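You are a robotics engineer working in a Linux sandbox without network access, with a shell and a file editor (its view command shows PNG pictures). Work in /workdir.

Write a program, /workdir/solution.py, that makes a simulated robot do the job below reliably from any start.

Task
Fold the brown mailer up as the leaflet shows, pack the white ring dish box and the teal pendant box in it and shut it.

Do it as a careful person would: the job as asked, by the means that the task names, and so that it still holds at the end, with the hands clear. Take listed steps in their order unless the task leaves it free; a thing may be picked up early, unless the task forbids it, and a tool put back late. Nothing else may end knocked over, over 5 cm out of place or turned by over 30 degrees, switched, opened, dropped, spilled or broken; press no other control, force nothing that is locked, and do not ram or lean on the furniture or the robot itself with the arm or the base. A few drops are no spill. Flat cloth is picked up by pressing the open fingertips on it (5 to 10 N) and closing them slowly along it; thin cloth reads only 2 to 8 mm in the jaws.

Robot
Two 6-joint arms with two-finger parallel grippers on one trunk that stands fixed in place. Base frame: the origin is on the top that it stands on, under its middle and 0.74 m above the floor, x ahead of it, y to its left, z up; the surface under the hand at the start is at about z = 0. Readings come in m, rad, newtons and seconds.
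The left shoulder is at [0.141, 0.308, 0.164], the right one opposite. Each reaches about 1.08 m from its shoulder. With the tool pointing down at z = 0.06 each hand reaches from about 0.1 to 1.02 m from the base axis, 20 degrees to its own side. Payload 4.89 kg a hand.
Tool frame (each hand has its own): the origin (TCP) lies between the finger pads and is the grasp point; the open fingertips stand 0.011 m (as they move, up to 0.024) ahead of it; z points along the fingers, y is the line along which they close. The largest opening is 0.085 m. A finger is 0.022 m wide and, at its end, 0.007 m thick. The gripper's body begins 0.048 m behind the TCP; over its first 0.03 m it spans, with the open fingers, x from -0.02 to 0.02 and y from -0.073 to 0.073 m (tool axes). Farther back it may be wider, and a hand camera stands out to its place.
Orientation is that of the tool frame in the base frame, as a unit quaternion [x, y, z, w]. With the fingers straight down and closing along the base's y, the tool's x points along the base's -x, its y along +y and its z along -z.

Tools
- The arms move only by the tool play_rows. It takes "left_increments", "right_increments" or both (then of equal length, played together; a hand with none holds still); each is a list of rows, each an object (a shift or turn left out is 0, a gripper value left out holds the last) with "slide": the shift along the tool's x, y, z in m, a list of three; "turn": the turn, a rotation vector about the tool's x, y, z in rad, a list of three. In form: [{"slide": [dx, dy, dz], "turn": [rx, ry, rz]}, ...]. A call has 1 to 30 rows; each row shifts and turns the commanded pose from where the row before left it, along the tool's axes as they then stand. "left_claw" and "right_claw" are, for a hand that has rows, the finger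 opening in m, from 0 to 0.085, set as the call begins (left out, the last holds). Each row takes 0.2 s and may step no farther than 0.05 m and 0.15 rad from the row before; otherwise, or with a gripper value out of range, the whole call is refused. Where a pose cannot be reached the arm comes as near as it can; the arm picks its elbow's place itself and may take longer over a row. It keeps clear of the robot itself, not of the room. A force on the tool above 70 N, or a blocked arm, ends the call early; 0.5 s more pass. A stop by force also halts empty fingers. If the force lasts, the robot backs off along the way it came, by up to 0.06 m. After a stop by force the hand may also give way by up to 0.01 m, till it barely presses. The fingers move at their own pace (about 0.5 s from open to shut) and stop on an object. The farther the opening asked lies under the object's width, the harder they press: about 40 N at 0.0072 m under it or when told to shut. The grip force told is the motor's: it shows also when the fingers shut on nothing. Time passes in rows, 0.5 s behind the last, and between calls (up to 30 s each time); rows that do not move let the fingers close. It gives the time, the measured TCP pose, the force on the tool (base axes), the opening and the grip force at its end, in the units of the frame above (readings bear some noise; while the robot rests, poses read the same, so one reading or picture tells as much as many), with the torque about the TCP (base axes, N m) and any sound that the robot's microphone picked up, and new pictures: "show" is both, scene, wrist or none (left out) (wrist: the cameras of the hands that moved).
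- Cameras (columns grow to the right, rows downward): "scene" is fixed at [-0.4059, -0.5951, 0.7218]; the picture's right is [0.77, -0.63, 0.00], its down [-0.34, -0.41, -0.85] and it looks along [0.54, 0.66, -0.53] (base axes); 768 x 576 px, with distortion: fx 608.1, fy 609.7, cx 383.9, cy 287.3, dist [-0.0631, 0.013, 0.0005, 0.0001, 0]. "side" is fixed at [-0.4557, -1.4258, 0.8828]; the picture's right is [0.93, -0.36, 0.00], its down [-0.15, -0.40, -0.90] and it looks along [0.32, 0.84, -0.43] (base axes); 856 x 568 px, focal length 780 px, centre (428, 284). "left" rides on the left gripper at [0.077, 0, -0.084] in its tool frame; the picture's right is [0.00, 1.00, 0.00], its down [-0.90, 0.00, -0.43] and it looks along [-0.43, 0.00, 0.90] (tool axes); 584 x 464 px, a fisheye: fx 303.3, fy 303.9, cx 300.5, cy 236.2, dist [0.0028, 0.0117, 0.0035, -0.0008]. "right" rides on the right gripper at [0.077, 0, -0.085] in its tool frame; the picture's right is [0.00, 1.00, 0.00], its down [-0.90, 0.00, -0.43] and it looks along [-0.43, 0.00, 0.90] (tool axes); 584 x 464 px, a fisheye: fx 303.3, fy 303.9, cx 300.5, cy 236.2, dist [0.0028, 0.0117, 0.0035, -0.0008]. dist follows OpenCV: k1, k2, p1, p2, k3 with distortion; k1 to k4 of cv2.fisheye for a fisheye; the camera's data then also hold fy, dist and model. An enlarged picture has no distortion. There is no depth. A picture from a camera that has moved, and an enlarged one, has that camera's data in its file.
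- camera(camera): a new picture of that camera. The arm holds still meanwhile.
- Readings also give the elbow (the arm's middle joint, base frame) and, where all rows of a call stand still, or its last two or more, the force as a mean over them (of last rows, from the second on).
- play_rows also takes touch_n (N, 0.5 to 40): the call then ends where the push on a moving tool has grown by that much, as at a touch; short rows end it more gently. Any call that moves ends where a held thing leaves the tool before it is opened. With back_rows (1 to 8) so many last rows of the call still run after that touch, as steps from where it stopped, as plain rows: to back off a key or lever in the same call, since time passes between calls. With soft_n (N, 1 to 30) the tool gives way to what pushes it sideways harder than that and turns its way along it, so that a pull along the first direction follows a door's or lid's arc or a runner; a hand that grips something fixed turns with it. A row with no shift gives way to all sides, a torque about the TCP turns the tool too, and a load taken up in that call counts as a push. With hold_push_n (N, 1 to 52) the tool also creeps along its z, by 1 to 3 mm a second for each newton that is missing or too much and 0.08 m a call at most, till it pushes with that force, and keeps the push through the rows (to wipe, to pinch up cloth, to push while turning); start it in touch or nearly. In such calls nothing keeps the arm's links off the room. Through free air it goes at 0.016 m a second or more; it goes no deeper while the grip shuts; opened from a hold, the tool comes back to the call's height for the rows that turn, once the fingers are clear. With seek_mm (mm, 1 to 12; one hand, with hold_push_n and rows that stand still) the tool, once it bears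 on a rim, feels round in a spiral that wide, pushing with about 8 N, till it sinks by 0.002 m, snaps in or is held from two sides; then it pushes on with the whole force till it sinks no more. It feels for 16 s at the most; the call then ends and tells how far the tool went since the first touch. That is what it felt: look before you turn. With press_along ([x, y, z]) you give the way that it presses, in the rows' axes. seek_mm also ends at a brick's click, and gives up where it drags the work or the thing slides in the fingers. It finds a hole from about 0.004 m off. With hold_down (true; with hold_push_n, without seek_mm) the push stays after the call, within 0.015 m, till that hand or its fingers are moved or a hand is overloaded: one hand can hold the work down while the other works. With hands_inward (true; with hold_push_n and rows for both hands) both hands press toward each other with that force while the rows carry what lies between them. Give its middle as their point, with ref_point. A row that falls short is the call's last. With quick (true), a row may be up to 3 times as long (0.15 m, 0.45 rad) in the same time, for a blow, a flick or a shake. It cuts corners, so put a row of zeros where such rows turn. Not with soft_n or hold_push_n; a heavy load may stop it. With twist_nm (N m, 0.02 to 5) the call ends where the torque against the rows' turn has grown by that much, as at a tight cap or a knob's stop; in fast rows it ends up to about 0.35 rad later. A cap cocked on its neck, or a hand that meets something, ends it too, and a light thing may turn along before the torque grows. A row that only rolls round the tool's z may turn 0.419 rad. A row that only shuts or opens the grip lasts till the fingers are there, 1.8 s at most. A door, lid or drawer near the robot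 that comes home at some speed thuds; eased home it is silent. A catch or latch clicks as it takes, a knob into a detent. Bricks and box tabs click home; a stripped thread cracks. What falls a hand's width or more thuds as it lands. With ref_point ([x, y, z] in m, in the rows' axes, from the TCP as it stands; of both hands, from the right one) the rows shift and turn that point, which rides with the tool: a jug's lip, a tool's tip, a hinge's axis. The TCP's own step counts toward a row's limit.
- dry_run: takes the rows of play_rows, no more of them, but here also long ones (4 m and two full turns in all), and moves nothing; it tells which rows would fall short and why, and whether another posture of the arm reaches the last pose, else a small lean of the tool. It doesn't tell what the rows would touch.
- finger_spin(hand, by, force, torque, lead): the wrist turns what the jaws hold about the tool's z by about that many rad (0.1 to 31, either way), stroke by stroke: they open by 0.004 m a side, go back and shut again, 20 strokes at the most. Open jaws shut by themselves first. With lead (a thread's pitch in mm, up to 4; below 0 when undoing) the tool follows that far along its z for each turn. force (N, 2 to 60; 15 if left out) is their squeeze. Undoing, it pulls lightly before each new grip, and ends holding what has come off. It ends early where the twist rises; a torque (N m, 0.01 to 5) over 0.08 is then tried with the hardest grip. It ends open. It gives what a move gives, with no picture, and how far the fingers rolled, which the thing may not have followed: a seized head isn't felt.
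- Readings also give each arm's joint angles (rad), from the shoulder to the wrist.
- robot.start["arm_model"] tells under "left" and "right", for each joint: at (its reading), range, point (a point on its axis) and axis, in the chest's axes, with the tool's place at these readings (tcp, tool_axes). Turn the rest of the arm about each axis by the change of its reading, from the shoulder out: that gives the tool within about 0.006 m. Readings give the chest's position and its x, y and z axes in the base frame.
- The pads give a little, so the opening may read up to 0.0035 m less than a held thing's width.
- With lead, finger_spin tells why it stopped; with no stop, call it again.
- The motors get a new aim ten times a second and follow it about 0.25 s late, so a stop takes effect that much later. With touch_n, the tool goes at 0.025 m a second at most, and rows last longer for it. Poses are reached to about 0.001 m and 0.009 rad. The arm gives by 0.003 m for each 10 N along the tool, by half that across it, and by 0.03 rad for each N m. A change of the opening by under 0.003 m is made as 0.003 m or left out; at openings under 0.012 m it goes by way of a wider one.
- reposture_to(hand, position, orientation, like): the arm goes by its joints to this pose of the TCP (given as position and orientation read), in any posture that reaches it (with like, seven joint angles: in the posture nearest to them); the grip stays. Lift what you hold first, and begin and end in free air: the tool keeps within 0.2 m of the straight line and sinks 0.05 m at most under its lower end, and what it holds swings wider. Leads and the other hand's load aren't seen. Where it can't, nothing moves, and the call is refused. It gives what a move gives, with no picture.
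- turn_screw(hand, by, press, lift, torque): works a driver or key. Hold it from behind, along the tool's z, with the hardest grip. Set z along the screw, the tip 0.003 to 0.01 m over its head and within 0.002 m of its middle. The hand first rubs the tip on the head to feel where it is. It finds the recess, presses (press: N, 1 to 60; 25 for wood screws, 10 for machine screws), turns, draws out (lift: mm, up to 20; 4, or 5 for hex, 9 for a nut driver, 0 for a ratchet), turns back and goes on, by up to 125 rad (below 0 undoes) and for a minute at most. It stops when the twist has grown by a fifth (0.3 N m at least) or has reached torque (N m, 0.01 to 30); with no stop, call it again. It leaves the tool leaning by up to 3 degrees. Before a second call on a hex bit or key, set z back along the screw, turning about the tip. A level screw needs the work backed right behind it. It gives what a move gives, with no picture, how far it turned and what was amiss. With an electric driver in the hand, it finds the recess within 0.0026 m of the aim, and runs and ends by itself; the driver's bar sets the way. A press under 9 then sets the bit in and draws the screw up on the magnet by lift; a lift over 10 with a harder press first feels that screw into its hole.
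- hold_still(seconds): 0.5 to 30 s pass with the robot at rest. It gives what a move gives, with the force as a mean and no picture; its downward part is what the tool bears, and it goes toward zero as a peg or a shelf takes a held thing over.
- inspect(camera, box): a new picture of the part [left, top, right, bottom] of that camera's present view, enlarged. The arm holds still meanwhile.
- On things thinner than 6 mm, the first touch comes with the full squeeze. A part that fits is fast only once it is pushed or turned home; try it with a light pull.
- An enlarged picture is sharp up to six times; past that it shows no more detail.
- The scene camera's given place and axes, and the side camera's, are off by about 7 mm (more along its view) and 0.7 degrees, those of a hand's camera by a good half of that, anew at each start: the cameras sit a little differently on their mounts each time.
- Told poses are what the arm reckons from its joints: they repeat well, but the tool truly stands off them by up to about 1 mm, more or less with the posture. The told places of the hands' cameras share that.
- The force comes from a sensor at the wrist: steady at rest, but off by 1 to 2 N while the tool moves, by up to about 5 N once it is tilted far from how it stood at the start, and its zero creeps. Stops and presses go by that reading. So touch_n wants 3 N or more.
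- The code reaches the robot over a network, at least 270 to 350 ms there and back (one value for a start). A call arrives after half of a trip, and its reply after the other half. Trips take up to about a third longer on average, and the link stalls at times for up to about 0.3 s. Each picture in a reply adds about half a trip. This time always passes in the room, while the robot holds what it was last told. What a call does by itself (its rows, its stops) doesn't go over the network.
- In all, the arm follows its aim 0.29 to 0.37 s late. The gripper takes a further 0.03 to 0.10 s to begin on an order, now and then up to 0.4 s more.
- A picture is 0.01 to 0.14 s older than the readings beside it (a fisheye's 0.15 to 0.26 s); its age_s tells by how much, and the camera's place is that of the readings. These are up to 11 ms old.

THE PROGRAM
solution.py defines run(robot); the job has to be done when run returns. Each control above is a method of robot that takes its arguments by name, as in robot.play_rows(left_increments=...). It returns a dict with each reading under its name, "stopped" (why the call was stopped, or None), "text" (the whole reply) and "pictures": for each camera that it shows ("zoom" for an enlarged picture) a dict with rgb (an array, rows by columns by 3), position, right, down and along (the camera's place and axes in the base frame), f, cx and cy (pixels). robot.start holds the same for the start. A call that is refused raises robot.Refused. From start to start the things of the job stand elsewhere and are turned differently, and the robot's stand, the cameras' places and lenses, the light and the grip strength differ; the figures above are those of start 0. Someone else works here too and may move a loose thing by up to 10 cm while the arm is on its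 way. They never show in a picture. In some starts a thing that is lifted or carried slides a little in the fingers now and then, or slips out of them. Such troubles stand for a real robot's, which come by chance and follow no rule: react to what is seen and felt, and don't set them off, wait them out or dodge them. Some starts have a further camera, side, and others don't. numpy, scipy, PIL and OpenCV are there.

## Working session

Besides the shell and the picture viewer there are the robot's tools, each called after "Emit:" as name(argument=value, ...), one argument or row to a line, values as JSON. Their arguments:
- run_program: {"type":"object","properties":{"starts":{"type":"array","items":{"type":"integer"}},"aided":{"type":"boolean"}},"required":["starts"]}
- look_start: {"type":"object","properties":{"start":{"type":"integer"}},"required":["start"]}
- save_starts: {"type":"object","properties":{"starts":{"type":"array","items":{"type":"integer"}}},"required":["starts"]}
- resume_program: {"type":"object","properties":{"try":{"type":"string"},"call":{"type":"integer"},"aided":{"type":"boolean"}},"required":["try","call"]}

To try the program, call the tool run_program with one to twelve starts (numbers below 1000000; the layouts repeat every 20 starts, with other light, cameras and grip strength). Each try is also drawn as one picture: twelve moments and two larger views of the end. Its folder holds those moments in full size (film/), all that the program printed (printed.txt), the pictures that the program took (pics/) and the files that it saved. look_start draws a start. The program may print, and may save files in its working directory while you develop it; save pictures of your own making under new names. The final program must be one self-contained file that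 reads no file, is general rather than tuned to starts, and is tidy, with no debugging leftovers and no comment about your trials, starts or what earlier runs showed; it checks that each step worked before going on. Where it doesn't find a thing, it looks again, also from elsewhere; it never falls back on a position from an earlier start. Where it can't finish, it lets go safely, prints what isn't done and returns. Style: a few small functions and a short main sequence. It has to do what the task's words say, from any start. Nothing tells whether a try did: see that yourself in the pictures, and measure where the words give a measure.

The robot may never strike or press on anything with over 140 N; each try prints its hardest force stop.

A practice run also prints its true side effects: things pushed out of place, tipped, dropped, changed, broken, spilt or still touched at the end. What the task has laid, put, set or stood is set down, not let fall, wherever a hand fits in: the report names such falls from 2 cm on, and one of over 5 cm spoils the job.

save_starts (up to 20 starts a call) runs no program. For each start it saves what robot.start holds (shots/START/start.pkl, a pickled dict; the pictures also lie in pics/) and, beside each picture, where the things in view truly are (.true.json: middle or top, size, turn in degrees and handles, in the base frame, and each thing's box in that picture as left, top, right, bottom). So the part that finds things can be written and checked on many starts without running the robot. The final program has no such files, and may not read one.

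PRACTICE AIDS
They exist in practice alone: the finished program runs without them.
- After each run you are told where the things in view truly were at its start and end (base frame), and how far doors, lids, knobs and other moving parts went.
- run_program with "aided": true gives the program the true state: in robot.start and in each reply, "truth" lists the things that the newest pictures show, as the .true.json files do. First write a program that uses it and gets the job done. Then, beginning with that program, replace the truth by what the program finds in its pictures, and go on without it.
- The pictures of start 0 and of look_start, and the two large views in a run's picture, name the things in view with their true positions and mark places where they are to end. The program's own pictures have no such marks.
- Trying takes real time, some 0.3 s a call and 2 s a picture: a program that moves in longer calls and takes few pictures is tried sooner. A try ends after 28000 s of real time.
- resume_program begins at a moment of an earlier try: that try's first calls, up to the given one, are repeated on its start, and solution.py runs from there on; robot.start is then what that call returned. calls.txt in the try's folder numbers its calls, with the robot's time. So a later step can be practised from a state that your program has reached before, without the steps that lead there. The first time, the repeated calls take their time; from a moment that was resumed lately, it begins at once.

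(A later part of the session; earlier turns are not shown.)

```bash
cd /workdir && cat dev/motion.py dev/card.py dev/room.py
```

```text
import re
from collections import namedtuple
from contextlib import suppress
from functools import partial
from itertools import product, starmap, takewhile

import cv2
import numpy as np
from scipy.spatial.distance import cdist
from scipy.spatial.transform import Rotation as Rot

HANDS = ("left", "right")
OTHER = {"left": "right", "right": "left"}
ARM_BASE = {"left": np.array([0.06, 0.42]), "right": np.array([0.06, -0.42])}
OPEN, WIDE = 0.085, 0.08
UP = (0, 0, 1)


class Failed(Exception):
    """A step did not work."""


class Slipped(Failed):
    """A box left the fingers."""


def sin(deg):
    return np.sin(np.radians(deg))


def cos(deg):
    return np.cos(np.radians(deg))


def wrap(deg):
    return (deg + 180.0) % 360.0 - 180.0


def bearing(v):
    return np.degrees(np.arctan2(v[1], v[0]))


def rot(x=0.0, y=0.0, z=0.0):
    """Rotation matrix of a rotation vector in degrees."""
    return Rot.from_rotvec([x, y, z], degrees=True).as_matrix()


def tool(heading, lean=(0, 0)):
    """Fingers down, camera toward `heading`, wrist leaning by `lean` degrees along x and y."""
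    return rot(-lean[1], lean[0]) @ rot(z=heading) @ np.diag([1.0, -1.0, -1.0])


def heading_and_lean(R):
    up = -R[:, 2]
    lean = up[:2] / max(np.hypot(*up[:2]), 1e-9) * np.degrees(np.arccos(np.clip(up[2], -1, 1)))
    return bearing(rot(-lean[1], lean[0]).T @ R[:, 0]), lean


def tip_ahead(opening):
    """How far the fingertips stand ahead of the TCP at this opening."""
    return np.sqrt(0.0575**2 - (opening / 2 - 0.0057) ** 2) - 0.0332


class Arms:
    """Turns lists of poses into rows and keeps track of what was commanded."""

    def __init__(self, robot):
        self.robot, self.last = robot, robot.start
        self.aim = {h: self.pose(h) for h in HANDS}
        self.obstacles, self.loads = {"fixed": POLE}, {}

    def pose(self, hand):
        return np.array(self.last[hand + "_position"], float), Rot.from_quat(self.last[hand + "_orientation"]).as_matrix()

    def force(self, hand):
        return np.array(self.last[hand + "_contact_force"], float)

    def width(self, hand):
        return self.last[hand + "_grip_width"]

    def _steps(self, paths, step, turn):
        now = {h: self.aim[h] for h in paths}
        for i in range(max(map(len, paths.values()))):
            goal = {h: path[min(i, len(path) - 1)] for h, path in paths.items()}
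            shift = {h: goal[h][0] - now[h][0] for h in paths}
            spin = {h: Rot.from_matrix(now[h][1].T @ goal[h][1]).as_rotvec() for h in paths}
            n = int(max(max(np.linalg.norm(shift[h]) / step, np.linalg.norm(spin[h]) / turn) for h in paths) - 1e-6) + 1
            for s in np.arange(1, n + 1) / n:
                yield {h: (now[h][0] + s * shift[h], now[h][1] @ Rot.from_rotvec(s * spin[h]).as_matrix()) for h in paths}
            now = goal

    def _rows(self, hand, poses):
        for p, R in poses:
            (p0, R0), self.aim[hand] = self.aim[hand], (p, R)
            yield {"slide": (R0.T @ (p - p0)).tolist(), "turn": Rot.from_matrix(R0.T @ R).as_rotvec().tolist()}

    def go(self, paths, step=0.045, turn=0.145, **options):
        """Moves the hands together through their lists of poses. Card that brushes off the pads does not end the move."""
        steps, brushes = list(self._steps(paths, step, turn)), 0
        while steps:
            batch, steps = steps[:30], steps[30:]
            rows = {h + "_increments": list(self._rows(h, [s[h] for s in batch])) for h in batch[0]}
            self.last = self.robot.play_rows(**rows, **options)
            trouble = self.last["stopped"] or "".join(f"{k}: {v}" for k, v in self.last.items() if "out of reach" in k)
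            wanted, self.aim = self.aim, {h: self.pose(h) for h in HANDS} if trouble else self.aim
            if any(abs(self.width(h) - width) > 0.0045 for h, width in self.loads.items()):
                self.loads = {}
                raise Slipped("a box is not in the fingers")
            if trouble:
                brushed, brushes = re.search(r"(?:row (\d+).*)?left the tool", trouble), brushes + 1
                if not brushed or brushes > 8:
                    raise Failed(trouble)
                rest = batch[min(int(brushed[1] or 30), len(batch)) - 1:] + steps
                steps = list(self._steps({h: [s.get(h, wanted[h]) for s in rest] for h in HANDS}, step, turn))

    def move(self, hand, *poses, claw=None, **options):
        self.go({hand: poses}, **options, **({} if claw is None else {hand + "_claw": float(claw)}))

    def wait(self, seconds):
        self.last = self.robot.hold_still(seconds=seconds)

    def travel(self, hand, goal, *then, height=0.08, claw=None):
        """Takes a hand to the goal through free air, and on through further poses."""
        opening = self.width(hand) if claw is None else claw
        other = arm_shape(OTHER[hand], self.aim[OTHER[hand]], self.width(OTHER[hand]))
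        load = 0.055 * (hand in self.loads)
        way = route(hand, self.aim[hand], goal, height, lambda pose: gaps(arm_shape(hand, pose, opening, load), other, *self.obstacles.values()))
        self.move(hand, *way, *then, claw=claw)
        self.aim[hand] = self.pose(hand)[0], self.aim[hand][1]

    def rest(self, *hands):
        for hand in hands:
            self.travel(hand, resting(hand), height=0.11)

    def room(self, **hands):
        """The least clearance if hands stood at these poses and openings, and a hand left out at rest."""
        left, right = (arm_shape(h, *hands.get(h, (resting(h), 0))) for h in HANDS)
        return min(*gaps(left, right, self.obstacles["fixed"]), *gaps(right, left, self.obstacles["fixed"]))


def mirrored(hand, x, y, z, heading):
    """A pose of the left hand, or its mirror image for the right."""
    s = 1 if hand == "left" else -1
    return np.array([x, s * y, z]), tool(s * heading)


def resting(hand):
    return mirrored(hand, 0.3, 0.72, 0.36, 180)


def shifted(pose, x=0.0, y=0.0, z=0.0):
    return pose[0] + [x, y, z], pose[1]


class Frame:
    """Millimetre axes on the table: u along the mailer toward the working hand, v toward the lid; side -1 mirrors u."""

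    def __init__(self, x, y, yaw, side=1):
        self.place, self.side = np.array([x, y, yaw], float), side
        self.holder, self.worker = HANDS[::side]
        self.origin = np.array([x, y, 0.0])
        self.axes = rot(z=yaw) @ np.diag([side, 1.0, 1.0])

    def point(self, p):
        return self.origin + np.asarray(p, float) @ self.axes.T / 1000

    def pose(self, p, heading, lean=(0, 0), corner=(0, 0), opening=0.0):
        """TCP pose that brings a spot of the fingertips (`corner`, tool x and y in mm) to p."""
        R = self.axes @ tool(heading, lean)
        tip = R @ [corner[0] / 1000, corner[1] / 1000, tip_ahead(opening)]
        return self.point(p) - tip, R @ np.diag([1.0, self.side, 1.0])

    def at(self, place):
        return Frame(*place, self.side)

    def glide(self, *places, steps=6):
        """Frames on the way through these places."""
        stops = np.array([self.place, *places])
        stops[:, 2] = np.unwrap(stops[:, 2], period=360)
        return [self.at(p) for a, b in zip(stops, stops[1:]) for p in np.linspace(a, b, steps + 1)[1:]]


# The blank in mm. Each panel: its parent, the way from its crease outward, the crease's distance, its outline.
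CARD = 3.0
BASE_U, BASE_V, WALL, LID, TUCK = 88.3, 52.4, 62.0, 101.8, 55.8
LID_V, TUCK_V = BASE_V + WALL, BASE_V + WALL + LID
TOP_U, INNER_U, EDGE_U, EAR_U, WING_U = 150.4, 157.2, 216.4, 85.0, 77.0


def blank_panels():
    def whole(half):
        return half + [(-u, v) for u, v in half[::-1]]

    corner = [(46.3 + 25 * cos(a), 247 + 25 * sin(a)) for a in range(0, 91, 18)]
    notch = [(11 * cos(a), -114.2 + 11 * sin(a)) for a in (0, 36, 72)]
    panels = {
        "base": ("table", (0, 1), -BASE_V, whole([(BASE_U, -BASE_V), (BASE_U, BASE_V)])),
        "front": ("base", (0, -1), BASE_V, whole([(85, -BASE_V), (85, -114.2)] + notch)),
        "back": ("base", (0, 1), BASE_V, whole([(85, BASE_V), (85, LID_V)])),
        "lid": ("back", (0, 1), LID_V, whole([(77, LID_V), (77, TUCK_V)])),
        "tuck": ("lid", (0, 1), TUCK_V, whole([(71.3, TUCK_V)] + corner)),
    }
    ear = [(85, 55.5), (85, 112), (108, 110.7), (133, 96.5), (133, 59), (129.5, 55.5)]
    wing = [(77, 117.5), (85, 118.5), (94, 122), (103, 128), (112, 137), (120, 146.5), (129, 160.5), (129, 191), (77, 209.5)]
    inner = [(INNER_U, 50), (EDGE_U, 48), (EDGE_U, 38), (219.3, 37), (219.3, 19), (EDGE_U, 18)]
    for s, m in ((1, "+"), (-1, "-")):
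        for name, parent, crease, outline in (
            ("front ear", "front", EAR_U, [(u, -v) for u, v in ear]),
            ("back ear", "back", EAR_U, ear),
            ("wing", "lid", WING_U, wing),
            ("outer", "base", BASE_U, [(BASE_U, 54), (TOP_U, 54), (TOP_U, -54), (BASE_U, -54)]),
            ("top", "outer" + m, TOP_U, [(TOP_U, 50.3), (INNER_U, 50.3), (INNER_U, -50.3), (TOP_U, -50.3)]),
            ("inner", "top" + m, INNER_U, inner + [(u, -v) for u, v in inner[::-1]]),
        ):
            panels[name + m] = (parent, (s, 0), crease, [(s * u, v) for u, v in outline])
    return panels


PANELS = blank_panels()


def fold(angles):
    """For each panel, the rotation and shift that carry its flat points to where these crease angles put them."""
    placed = {"table": (np.eye(3), np.zeros(3))}
    for name, (parent, out, crease, _) in PANELS.items():
        turn = rot(*np.array([out[1], -out[0]]) * angles.get(name, 0.0))
        pivot = np.array([out[0] * crease, out[1] * crease, CARD / 2])
        R, t = placed[parent]
        placed[name] = (R @ turn, t + R @ (pivot - turn @ pivot))
    return placed


def spot(angles, panel, u, v):
    """Where these crease angles put a point of a panel's outer face."""
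    R, t = fold(angles)[panel]
    return R @ (u, v, 0) + t


def rod(a, b, radius):
    """Spheres (x, y, z, radius) along a line."""
    centres = np.linspace(a, b, 2 + int(np.linalg.norm(np.subtract(a, b)) / radius))
    return np.c_[centres, np.full(len(centres), radius)]


POLE = np.vstack([rod((0, 0, 0.1), (-0.17, 0, 0.9), 0.02), rod((0, 0, 0), (0, 0, 0.05), 0.045),
                  *(rod((-0.1, y, 0.09), (0.058, y, 0.09), 0.012) for y in (-0.018, 0.018))])
LINKS = ((3, 0.065), (4, 0.07), (9, 0.06), (4, 0.06), (11, 0.042), (5, 0.042), (4, 0.042))
LINK_RADII = np.concatenate([[radius] * count for count, radius in LINKS])
LINK_SHARES = np.vstack([np.linspace(*np.eye(14)[2 * i:2 * i + 2], count) for i, (count, _) in enumerate(LINKS)])
STRIDE = np.array([0.025, 3.5, 0.025, 8, 5, 5])
Shape = namedtuple("Shape", "upper fore hand play")


def arm_shape(hand, pose, opening, load=0.0):
    """Spheres round the upper arm, the forearm and the hand, and the play left in the joints."""
    p, R = pose
    s = 1 if hand == "right" else -1
    shoulder, wrist = np.append(ARM_BASE[hand], 0.164), p - 0.242 * R[:, 2]
    out = (wrist - shoulder)[:2]
    azimuth = bearing(out) - s * np.degrees(np.arcsin(0.134 / max(np.hypot(*out), 0.134)))
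    ahead, aside = np.array([cos(azimuth), sin(azimuth), 0]), s * np.array([-sin(azimuth), cos(azimuth), 0])
    axis = s * np.cross(R[:, 2], aside)
    knee = wrist - 0.1 * axis / np.linalg.norm(axis)
    end = knee - 0.127 * aside
    span = np.array([(end - shoulder) @ ahead, end[2] - shoulder[2]])
    reach = np.hypot(*span)
    rise = bearing(span) + np.degrees(np.arccos(min((0.425**2 + reach**2 - 0.392**2) / (0.85 * reach), 1)))
    elbow = shoulder + 0.425 * (cos(rise) * ahead + [0, 0, sin(rise)])
    joints = [shoulder - [0, 0, 0.1], shoulder, shoulder, shoulder + 0.16 * aside, shoulder + 0.138 * aside, elbow + 0.138 * aside,
              elbow, elbow + 0.147 * aside, elbow, end, end - 0.02 * aside, knee, knee, wrist]
    links = np.column_stack([LINK_SHARES @ joints, LINK_RADII])
    half = 500 * opening
    parts = np.array([(0, k * y, z, r) for k in (-1, 1) for y, z, r in ((half, 10, 13), (half + 13, -20, 19), (45, -58, 23))]
                     + [(0, 0, z, 39 if z > -140 else 44) for z in range(-85, -266, -30)]
                     + [(82, 0, -101, 23), (-37, 0, -104, 24), (0, 0, 0, 1000 * load)]) / 1000
    twist = abs(bearing([-R[:, 0] @ axis, R[:, 1] @ axis]))
    play = min(reach - 0.152, 0.79 - reach, np.hypot(*out) - 0.19, (170 - twist) / 500)
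    return Shape(links[:16], links[16:], np.column_stack([p + parts[:, :3] @ R.T, parts[:, 3]]), play)


def gap(a, b):
    return (cdist(a[:, :3], b[:, :3]) - a[:, 3:] - b[:, 3]).min(initial=1)


def gaps(arm, other, *obstacles):
    """An arm's clearances, in m: in its joints, to itself, to the other arm and to each set of spheres."""
    between = [gap(np.vstack([a.upper, a.fore]), np.vstack([b.fore, b.hand])) - 0.022 for a, b in ((arm, other), (other, arm))]
    return np.array([arm.play, gap(arm.hand, arm.upper) - 0.008, gap(arm.hand, other.hand), *between,
                     *(gap(np.vstack([arm.fore, arm.hand]), spheres) for spheres in obstacles)])


def polar(hand, pose):
    """Reach, azimuth, height, wrist twist and lean of a pose, seen from the arm's base."""
    p, R = pose
    heading, lean = heading_and_lean(R)
    out = p[:2] - ARM_BASE[hand]
    inward = bearing([0.3, 0] - ARM_BASE[hand])
    azimuth = inward + wrap(bearing(out) - inward)
    offset = np.sign(inward) * np.degrees(np.arcsin(0.134 / max(np.hypot(*out), 0.2)))
    return np.r_[np.hypot(*out), azimuth, p[2], wrap(heading - azimuth + offset - 180) - offset, lean]


def cartesian(hand, polar_pose):
    r, azimuth, z, twist, *lean = polar_pose
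    return np.append(ARM_BASE[hand] + [r * cos(azimuth), r * sin(azimuth)], z), tool(twist + azimuth + 180, lean)


def line(a, b, stride=STRIDE):
    return np.linspace(a, b, 2 + int(np.abs((b - a) / stride).max()))[1:]


def grow(tree, target, free):
    """Extends the tree's nearest branch toward the target as far as the way is free, and gives that branch."""
    branch = tree[cdist([b[-1] / STRIDE for b in tree], [target / STRIDE]).argmin()]
    reached = list(takewhile(free, line(branch[-1], target)))
    tree += [branch + [q] for q in reached[::-4]]
    return branch + reached[-1:]


def straighten(stops, free):
    for pull in (1, 1, 0.5, 1, 0.5, 0.25, 1):
        for k in range(len(stops) - 2, 0, -1):
            q = stops[k] + pull * ((stops[k - 1] + stops[k + 1]) / 2 - stops[k])
            if all(map(free, [*line(stops[k - 1], q), *line(q, stops[k + 1])])):
                stops[k:k + 1] = [q] if pull < 1 else []
    return stops


def route(hand, start, goal, height, gaps_at):
    """A clear way that keeps above `height` between its ends: straight over if possible, else grown at random from both."""
    ends = [(pose[0], gaps_at(pose)) for pose in (start, goal)]

    def free(q):
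        p, R = cartesian(hand, q)
        floor = min(height, *(end[2] + 2 * np.hypot(*(p - end)[:2]) for end, _ in ends))
        need = np.minimum(*(left - 0.004 + 0.05 * np.linalg.norm(p - end) for end, left in ends)).clip(max=0.02)
        return p[2] > floor - 0.001 and all(gaps_at((p, R)) > need)

    first, last, chance = polar(hand, start), polar(hand, goal), np.random.default_rng(0)
    trees = [[first]], [[last]]
    for i in range(1500):
        target = first + (last - first) * chance.random(6) + STRIDE * chance.normal(0, 3, 6) if i > 1 else trees[i][0][0].copy()
        target[2] = chance.uniform(height, 0.5) if i > 1 else max(height, target[2])
        branch = grow(trees[i % 2], target, free)
        mate = grow(trees[1 - i % 2], branch[-1], free)
        if np.allclose(branch[-1], mate[-1]):
            stops = straighten((branch + mate[::-1])[::-1 if i % 2 else 1], free)
            return [cartesian(hand, q) for a, b in zip(stops, stops[1:]) for q in line(a, b, 4 * STRIDE)]
    raise Failed(f"there is no clear way for the {hand} hand")
```

```bash
cd /workdir && cat dev/see.py dev/scene.py
```

```text
TABLE_COLOUR = np.float32([1.04, 1.0, 1.39])
CELL = 0.004
GRID = np.stack(np.meshgrid(np.arange(-0.5, 0.8, CELL), np.arange(-1.0, 1.0, CELL), [0.0], indexing="ij"), -1)[:, :, 0]


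def grown(mask, by):
    return cv2.distanceTransform(np.uint8(~mask), cv2.DIST_L2, 3) <= by


def bands(mask, width):
    return mask & grown(~mask, width), grown(mask, width) & ~mask


class Picture:
    """A hand camera's picture, balanced on the colour of the table and sorted by what each pixel shows."""

    def __init__(self, hand, shot, mount):
        self.hand, self.shot, self.mount = hand, shot, mount
        rgb = cv2.GaussianBlur(np.float32(shot["rgb"]), (0, 0), 0.8)
        r, g, b = cv2.split(rgb)
        purple = (b - g) / (g + 20) * (r > 0.85 * g)
        r, g, b = cv2.split(rgb * TABLE_COLOUR / np.median(rgb[purple >= 0.5 * np.percentile(purple, 98)], axis=0))
        self.table = (b > 1.2 * g + 0.03) & (r > 0.88 * g)
        card = (r > 1.28 * b + 0.03) & (r > 1.08 * g)
        teal = (g > 1.25 * r + 0.03) & (b < 1.1 * g)
        white = (g > 0.9) & (abs(r - b) < 0.16 * g) & ~teal
        self.shows, self.known = {"card": card, "teal": teal, "white": white}, self.table | card | teal | white
        thing = ~self.table & ~card & (g > 0.45)
        self.rims = {"card": (grown(card, 2), b - 0.66 * r), **dict.fromkeys(("teal", "white"), (grown(thing, 2), np.maximum(b - g, 0)))}

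    def ground(self, colour):
        return self.table if colour == "card" else self.table | self.shows["card"]

    def camera(self, error=0.0):
        told, off = np.array([self.shot[k] for k in ("right", "down", "along")]).T, self.mount + error
        return self.shot["position"] + told @ off[:3], told @ Rot.from_rotvec(off[3:]).as_matrix()

    def project(self, points, error=0.0):
        position, axes = self.camera(error)
        d, shot = (points - position) @ axes, self.shot
        radius = np.linalg.norm(d[..., :2], axis=-1, keepdims=True) + 1e-12
        angle = np.arctan2(radius, d[..., 2:])
        bent = angle * np.polyval([*shot["dist"][::-1], 1], np.minimum(angle, 1.3) ** 2)
        return d[..., :2] / radius * bent * (shot["f"], shot["fy"]) + (shot["cx"], shot["cy"])

    def cover(self, slabs):
        """The pixels that these slabs would cover."""
        mask = np.zeros(self.table.shape, np.uint8)
        for slab in np.split(np.int32(16 * self.project(np.vstack(slabs))), np.cumsum([len(s) for s in slabs[:-1]])):
            for share in np.linspace(0, 1, 2 + np.abs(slab[:, 1] - slab[:, 0]).max() // 48):
                cv2.fillPoly(mask, [np.int32(slab[:, 0] + share * (slab[:, 1] - slab[:, 0]))], 1, shift=4)
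        return mask > 0

    def outline(self, slabs, colour, reach, error):
        """Matches the slabs' outline to the picture: which points, across which way, and how many pixels off."""
        inside, outside = self.rims[colour]
        pixels = self.project(np.vstack(slabs), error)
        ends = [self.project(np.vstack([np.roll(s[:, 0], k, 0) for s in slabs]), error) for k in (1, -1)]
        normal = (ends[1] - ends[0]) @ [[0, 1], [-1, 0]]
        normal = np.vstack([normal, -normal]) / np.tile(np.linalg.norm(normal, axis=1) + 1e-9, 2)[:, None]
        index = np.tile(np.arange(len(pixels)), 2)
        face = np.einsum("nfk,nk->nf", pixels[index], normal).argmax(1)
        steps = np.arange(-reach - 2, reach + 3)
        probes = pixels[index, face][:, None] + steps[:, None] * normal[:, None]
        bare = sample(self.cover(slabs), probes[:, reach + 4:reach + 6 + reach // 3]).max(1) < 0.5
        profile = sample(outside, probes)
        rise = profile[:, 2:] - profile[:, :-2]
        score = np.minimum(rise[:, 1:-1], 0.15 + 0.2 * rise[:, 1:-1]) * sample(inside, probes[:, :-4]) * (1 - 0.3 * abs(steps[2:-2]) / reach)
        best, rows = score.argmax(1), np.arange(len(score))
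        before, peak, after = (rise[rows, best + k] for k in range(3))
        keep = bare & (score.max(1) > 0.09) & (peak >= before) & (peak > after)
        off = best - reach + 0.5 * (after - before) / np.maximum(2 * peak - before - after, 1e-6)
        return (index[keep], face[keep]), normal[keep], off[keep]


def sample(image, pixels):
    return cv2.remap(np.float32(image), np.float32(pixels), None, cv2.INTER_LINEAR)


def slab(corners, thickness, step=6.0):
    """Points round an outline, on the lower and the upper face of a plate."""
    corners = np.array(corners, float)
    rim = np.vstack([np.linspace(a, b, int(np.hypot(*(b - a)) / step) + 1, endpoint=False) for a, b in zip(corners, np.roll(corners, -1, 0))])
    return np.stack([np.c_[rim, np.full(len(rim), z)] for z in (0, thickness)], 1)


def oblong(length, near, far):
    return [(-length / 2, near), (length / 2, near), (length / 2, far), (-length / 2, far)]


PLATES = {name: slab(panel[3], CARD) for name, panel in PANELS.items()}
BOXES = {"white": (108, 54, 20), "teal": (52, 52, 18)}


def mailer_slabs(place, angles):
    frame = Frame(*place)
    return [frame.point(PLATES[name] @ R.T + t) for name, (R, t) in fold(angles).items() if name in PLATES]


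def box_slabs(colour, place, floor=0):
    length, width, height = BOXES[colour]
    return [Frame(*place).point(slab(oblong(length, -width / 2, width / 2), height, 3) + (0, 0, floor))]


def leaflet_slabs(place):
    return [Frame(*place).point(slab(oblong(420, -95, 95), 2))]


def match(pictures, slabs, colour):
    """How well the slabs' outline parts this colour from the ground: near 1 if wholly, under 0.5 if not at all."""
    right, wrong = np.zeros(2), np.full(2, 50.0)
    for picture in pictures:
        (inner, outer), own, ground = bands(picture.cover(slabs), 5), picture.shows[colour], picture.ground(colour)
        right += (inner & own).sum(), (outer & ground).sum()
        wrong += (inner & ground).sum(), (outer & own).sum()
    return min(right / (right + wrong))


def plan_view(pictures, layer, z=0.0):
    """For each cell of the level z, the mean of a layer over the pictures that show the cell."""
    total, count = 0.0, 0.0
    for picture in pictures:
        pixels = picture.project(GRID + (0, 0, z))
        total, count = total + sample(layer(picture), pixels), count + sample(picture.known, pixels)
    return total / np.maximum(count, 1)


def footprint(slabs, origin=GRID[0, 0, :2], size=GRID.shape[:2]):
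    mask = np.zeros(size, np.uint8)
    for part in slabs:
        cv2.fillPoly(mask, [np.int32(np.round((part[:, 0, :2] - origin) / CELL))[:, ::-1]], 1)
    return mask > 0


def likeliest(pictures, slabs_at, colour, z=0.0):
    """The place where a shape has the most of this colour within it and of the ground round it, and that share."""
    layers = plan_view(pictures, lambda p: p.shows[colour], z), plan_view(pictures, lambda p: p.ground(colour), z)
    half = int(max(np.linalg.norm(part[..., :2], axis=-1).max() for part in slabs_at((0, 0, 0))) / CELL) + 6
    found = []
    for yaw in np.arange(-180, 180, 4.0):
        rims = bands(footprint(slabs_at((0, 0, yaw)), -half * CELL, (2 * half + 1,) * 2), 4)
        score = np.prod([cv2.filter2D(layer, -1, rim / rim.sum()) for layer, rim in zip(layers, rims)], 0)
        found.append((score.max(), *GRID.reshape(-1, 3)[score.argmax(), :2], yaw))
    return np.array(max(found)[1:]), max(found)[0]


class Sight:
    """Fits shapes to the hand cameras' pictures, and learns on the way how these cameras sit on their mounts."""

    def __init__(self):
        self.mounts = np.zeros((2, 6))
        self.sureness = np.diag(np.tile([0.004] * 3 + [0.007] * 3, 2) ** -2.0)

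    def picture(self, hand, shot):
        return Picture(hand, shot, self.mounts[HANDS.index(hand)])

    def fit(self, pictures, slabs_at, colour, guess, spread, reaches=(16, 10, 6, 4, 3), learn=False):
        """Moves a shape's numbers from the guess till its outline lies on the pictures'. Gives them and their uncertainty."""
        n, m = len(guess), len(guess) + 12
        start = np.r_[guess, np.zeros(12 + 6 * len(pictures))]
        prior = np.diag(np.r_[spread, np.ones(12), np.tile([0.0004] * 3 + [0.0012] * 3, len(pictures))] ** -2.0)
        prior[n:m, n:m], x = self.sureness, start.copy()
        for reach in reaches:
            slabs, rows, offs = slabs_at(x[:n]), [], []
            points = np.vstack(slabs)
            motion = np.stack([(np.vstack(slabs_at(x[:n] + d)) - points) / 1e-4 for d in 1e-4 * np.eye(n)], -1)
            for i, picture in enumerate(pictures):
                mount, own = (slice(k, k + 6) for k in (n + 6 * HANDS.index(picture.hand), m + 6 * i))
                error = x[mount] + x[own]
                which, normal, off = picture.outline(slabs, colour, reach, error)
                seen, (position, axes) = points[which], picture.camera(error)
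                slope = np.einsum("njk,nk->nj", picture.project(seen[:, None] + 1e-5 * np.eye(3), error) - picture.project(seen[:, None], error), normal) / 1e-5
                J = np.zeros((len(off), len(x)))
                J[:, :n] = np.einsum("nj,njp->np", slope, motion[which])
                J[:, mount] = J[:, own] = -np.c_[slope @ axes, np.cross(seen - position, slope) @ axes]
                rows.append(J)
                offs.append(off)
            J, off, step = np.vstack(rows), np.concatenate(offs), np.zeros(len(x))
            for tolerance in reach * np.array([1, 0.5, 0.25, 0.25]):
                weight = 0.5 / (1 + ((off - J @ step) / tolerance) ** 2) ** 2
                covariance = np.linalg.inv(prior + J.T * weight @ J)
                step = covariance @ (J.T * weight @ off + prior @ (start - x))
            x += step
        if learn:
            self.mounts += x[n:m].reshape(2, 6)
            self.sureness = np.linalg.inv(covariance[n:m, n:m])
        return x[:n], np.sqrt(np.diag(covariance)[:n])


SURVEYS = (((0.3, 0.72, 0.36, 110), (0.38, 0.62, 0.36, 180), (0.3, 0.15, 0.36, 180), (0.17, 0.12, 0.36, 60), (0.4, 0.3, 0.36, 60)),
           ((0.1, 0.8, 0.33, 150), (0.42, 0.5, 0.33, 90), (0.35, 0.0, 0.33, 120), (0.05, 0.13, 0.33, 30)))


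def spheres(points, radius):
    return np.c_[points, np.full(len(points), radius)]


class Scene:
    """Where the things lie, each known by its colour, and how far the mailer's creases are folded."""

    def __init__(self, arms):
        self.arms, self.sight = arms, Sight()
        self.places, self.angles = {}, {}
        self.leaflet = self.table = self.side = self.holder = None

    def frame(self, side=None):
        return Frame(*self.places["card"], side or self.side)

    def slabs(self, colour, place):
        return mailer_slabs(place, self.angles) if colour == "card" else box_slabs(colour, place)

    def shoot(self, *hands):
        return [self.sight.picture(h, self.arms.robot.camera(camera=h)["pictures"][h]) for h in hands]

    def find(self, colour, pictures):
        """Looks for a thing anywhere in the pictures."""
        slabs_at = partial(self.slabs, colour)
        guess, share = likeliest(pictures, slabs_at, colour, 0.019 if colour in BOXES else 0.0)
        if share < 0.2:
            return False
        reaches = (8, 5, 3) if colour in BOXES else (16, 10, 6, 4, 3)
        place, _ = self.sight.fit(pictures, slabs_at, colour, guess, (0.02, 0.02, 8), reaches, learn=not self.places)
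        if match(pictures, slabs_at(place), colour) < 0.55:
            return False
        self.places[colour] = place
        return True

    def search(self, colours, hands):
        """Takes pictures from all round till they show these things, and gives the pictures."""
        arms, pictures = self.arms, []
        for spots in SURVEYS:
            for hand in hands:
                for pose in (mirrored(hand, *spot) for spot in spots):
                    if arms.room(**{hand: (pose, OPEN), OTHER[hand]: (arms.aim[OTHER[hand]], OPEN)}) > 0.005:
                        arms.travel(hand, pose, height=0.33, claw=OPEN)
                        pictures += self.shoot(hand)
                arms.rest(hand)
            if all(self.find(colour, pictures) for colour in colours):
                return pictures
        raise Failed("the mailer or a box is nowhere to be seen")

    def chart(self, pictures):
        """Notes the bare part of the table, the leaflet's sloping face and the wall behind it."""
        (x, y, yaw), _ = likeliest(pictures, leaflet_slabs, "white")
        self.leaflet = max((Frame(x, y, yaw + turn) for turn in (0, 180)), key=lambda f: f.axes[:, 1] @ (f.origin - self.frame().origin))
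        bare = ~grown(plan_view(pictures, lambda p: p.table) < 0.4, 1)
        self.table = grown(bare, 2) | grown(footprint(sum((self.slabs(*known) for known in self.places.items()), [])), 8)
        back = np.sign(self.leaflet.axes[0, 1])
        wall = [back * (100 + np.percentile(back * GRID[bare][:, 0], 99.5)), 0, 0.3, 100]
        face = [(u, 180 * t - 85, 260 * t) for u in range(-200, 201, 20) for t in np.linspace(0, 1, 16)]
        self.arms.obstacles["fixed"] = np.vstack([POLE, spheres(self.leaflet.point(face), 0.012), wall])

    def expect(self, angles, place=None):
        """Takes the mailer to be in this state."""
        self.angles.update(angles)
        if place is not None:
            self.places["card"] = np.array(place, float)
        rim = np.vstack(self.slabs("card", self.places["card"]))[::2, 0]
        self.arms.obstacles["mailer"] = spheres(rim[rim[:, 2] > 0.012], 0.0)

    def look(self, hands, expected=()):
        """Measures the mailer's place and its creases anew. Tells whether it is about as it was taken to be."""
        self.expect(expected)
        return self.measure(self.shoot(*hands), expected)

    def measure(self, pictures, loose):
        def slabs_at(x):
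            return mailer_slabs(x[:3], dict(zip(PANELS, x[3:])))

        guess = np.r_[self.places["card"], [self.angles.get(name, 0) for name in PANELS]]
        spread = np.r_[0.01, 0.01, 3, [12 if name in loose else 1 for name in PANELS]]
        x, _ = self.sight.fit(pictures, slabs_at, "card", guess, spread, (24, 16, 10, 6, 4, 3))
        if match(pictures, slabs_at(x), "card") < 0.75:
            return False
        self.expect(dict(zip(PANELS, x[3:])), x[:3])
        return True
```

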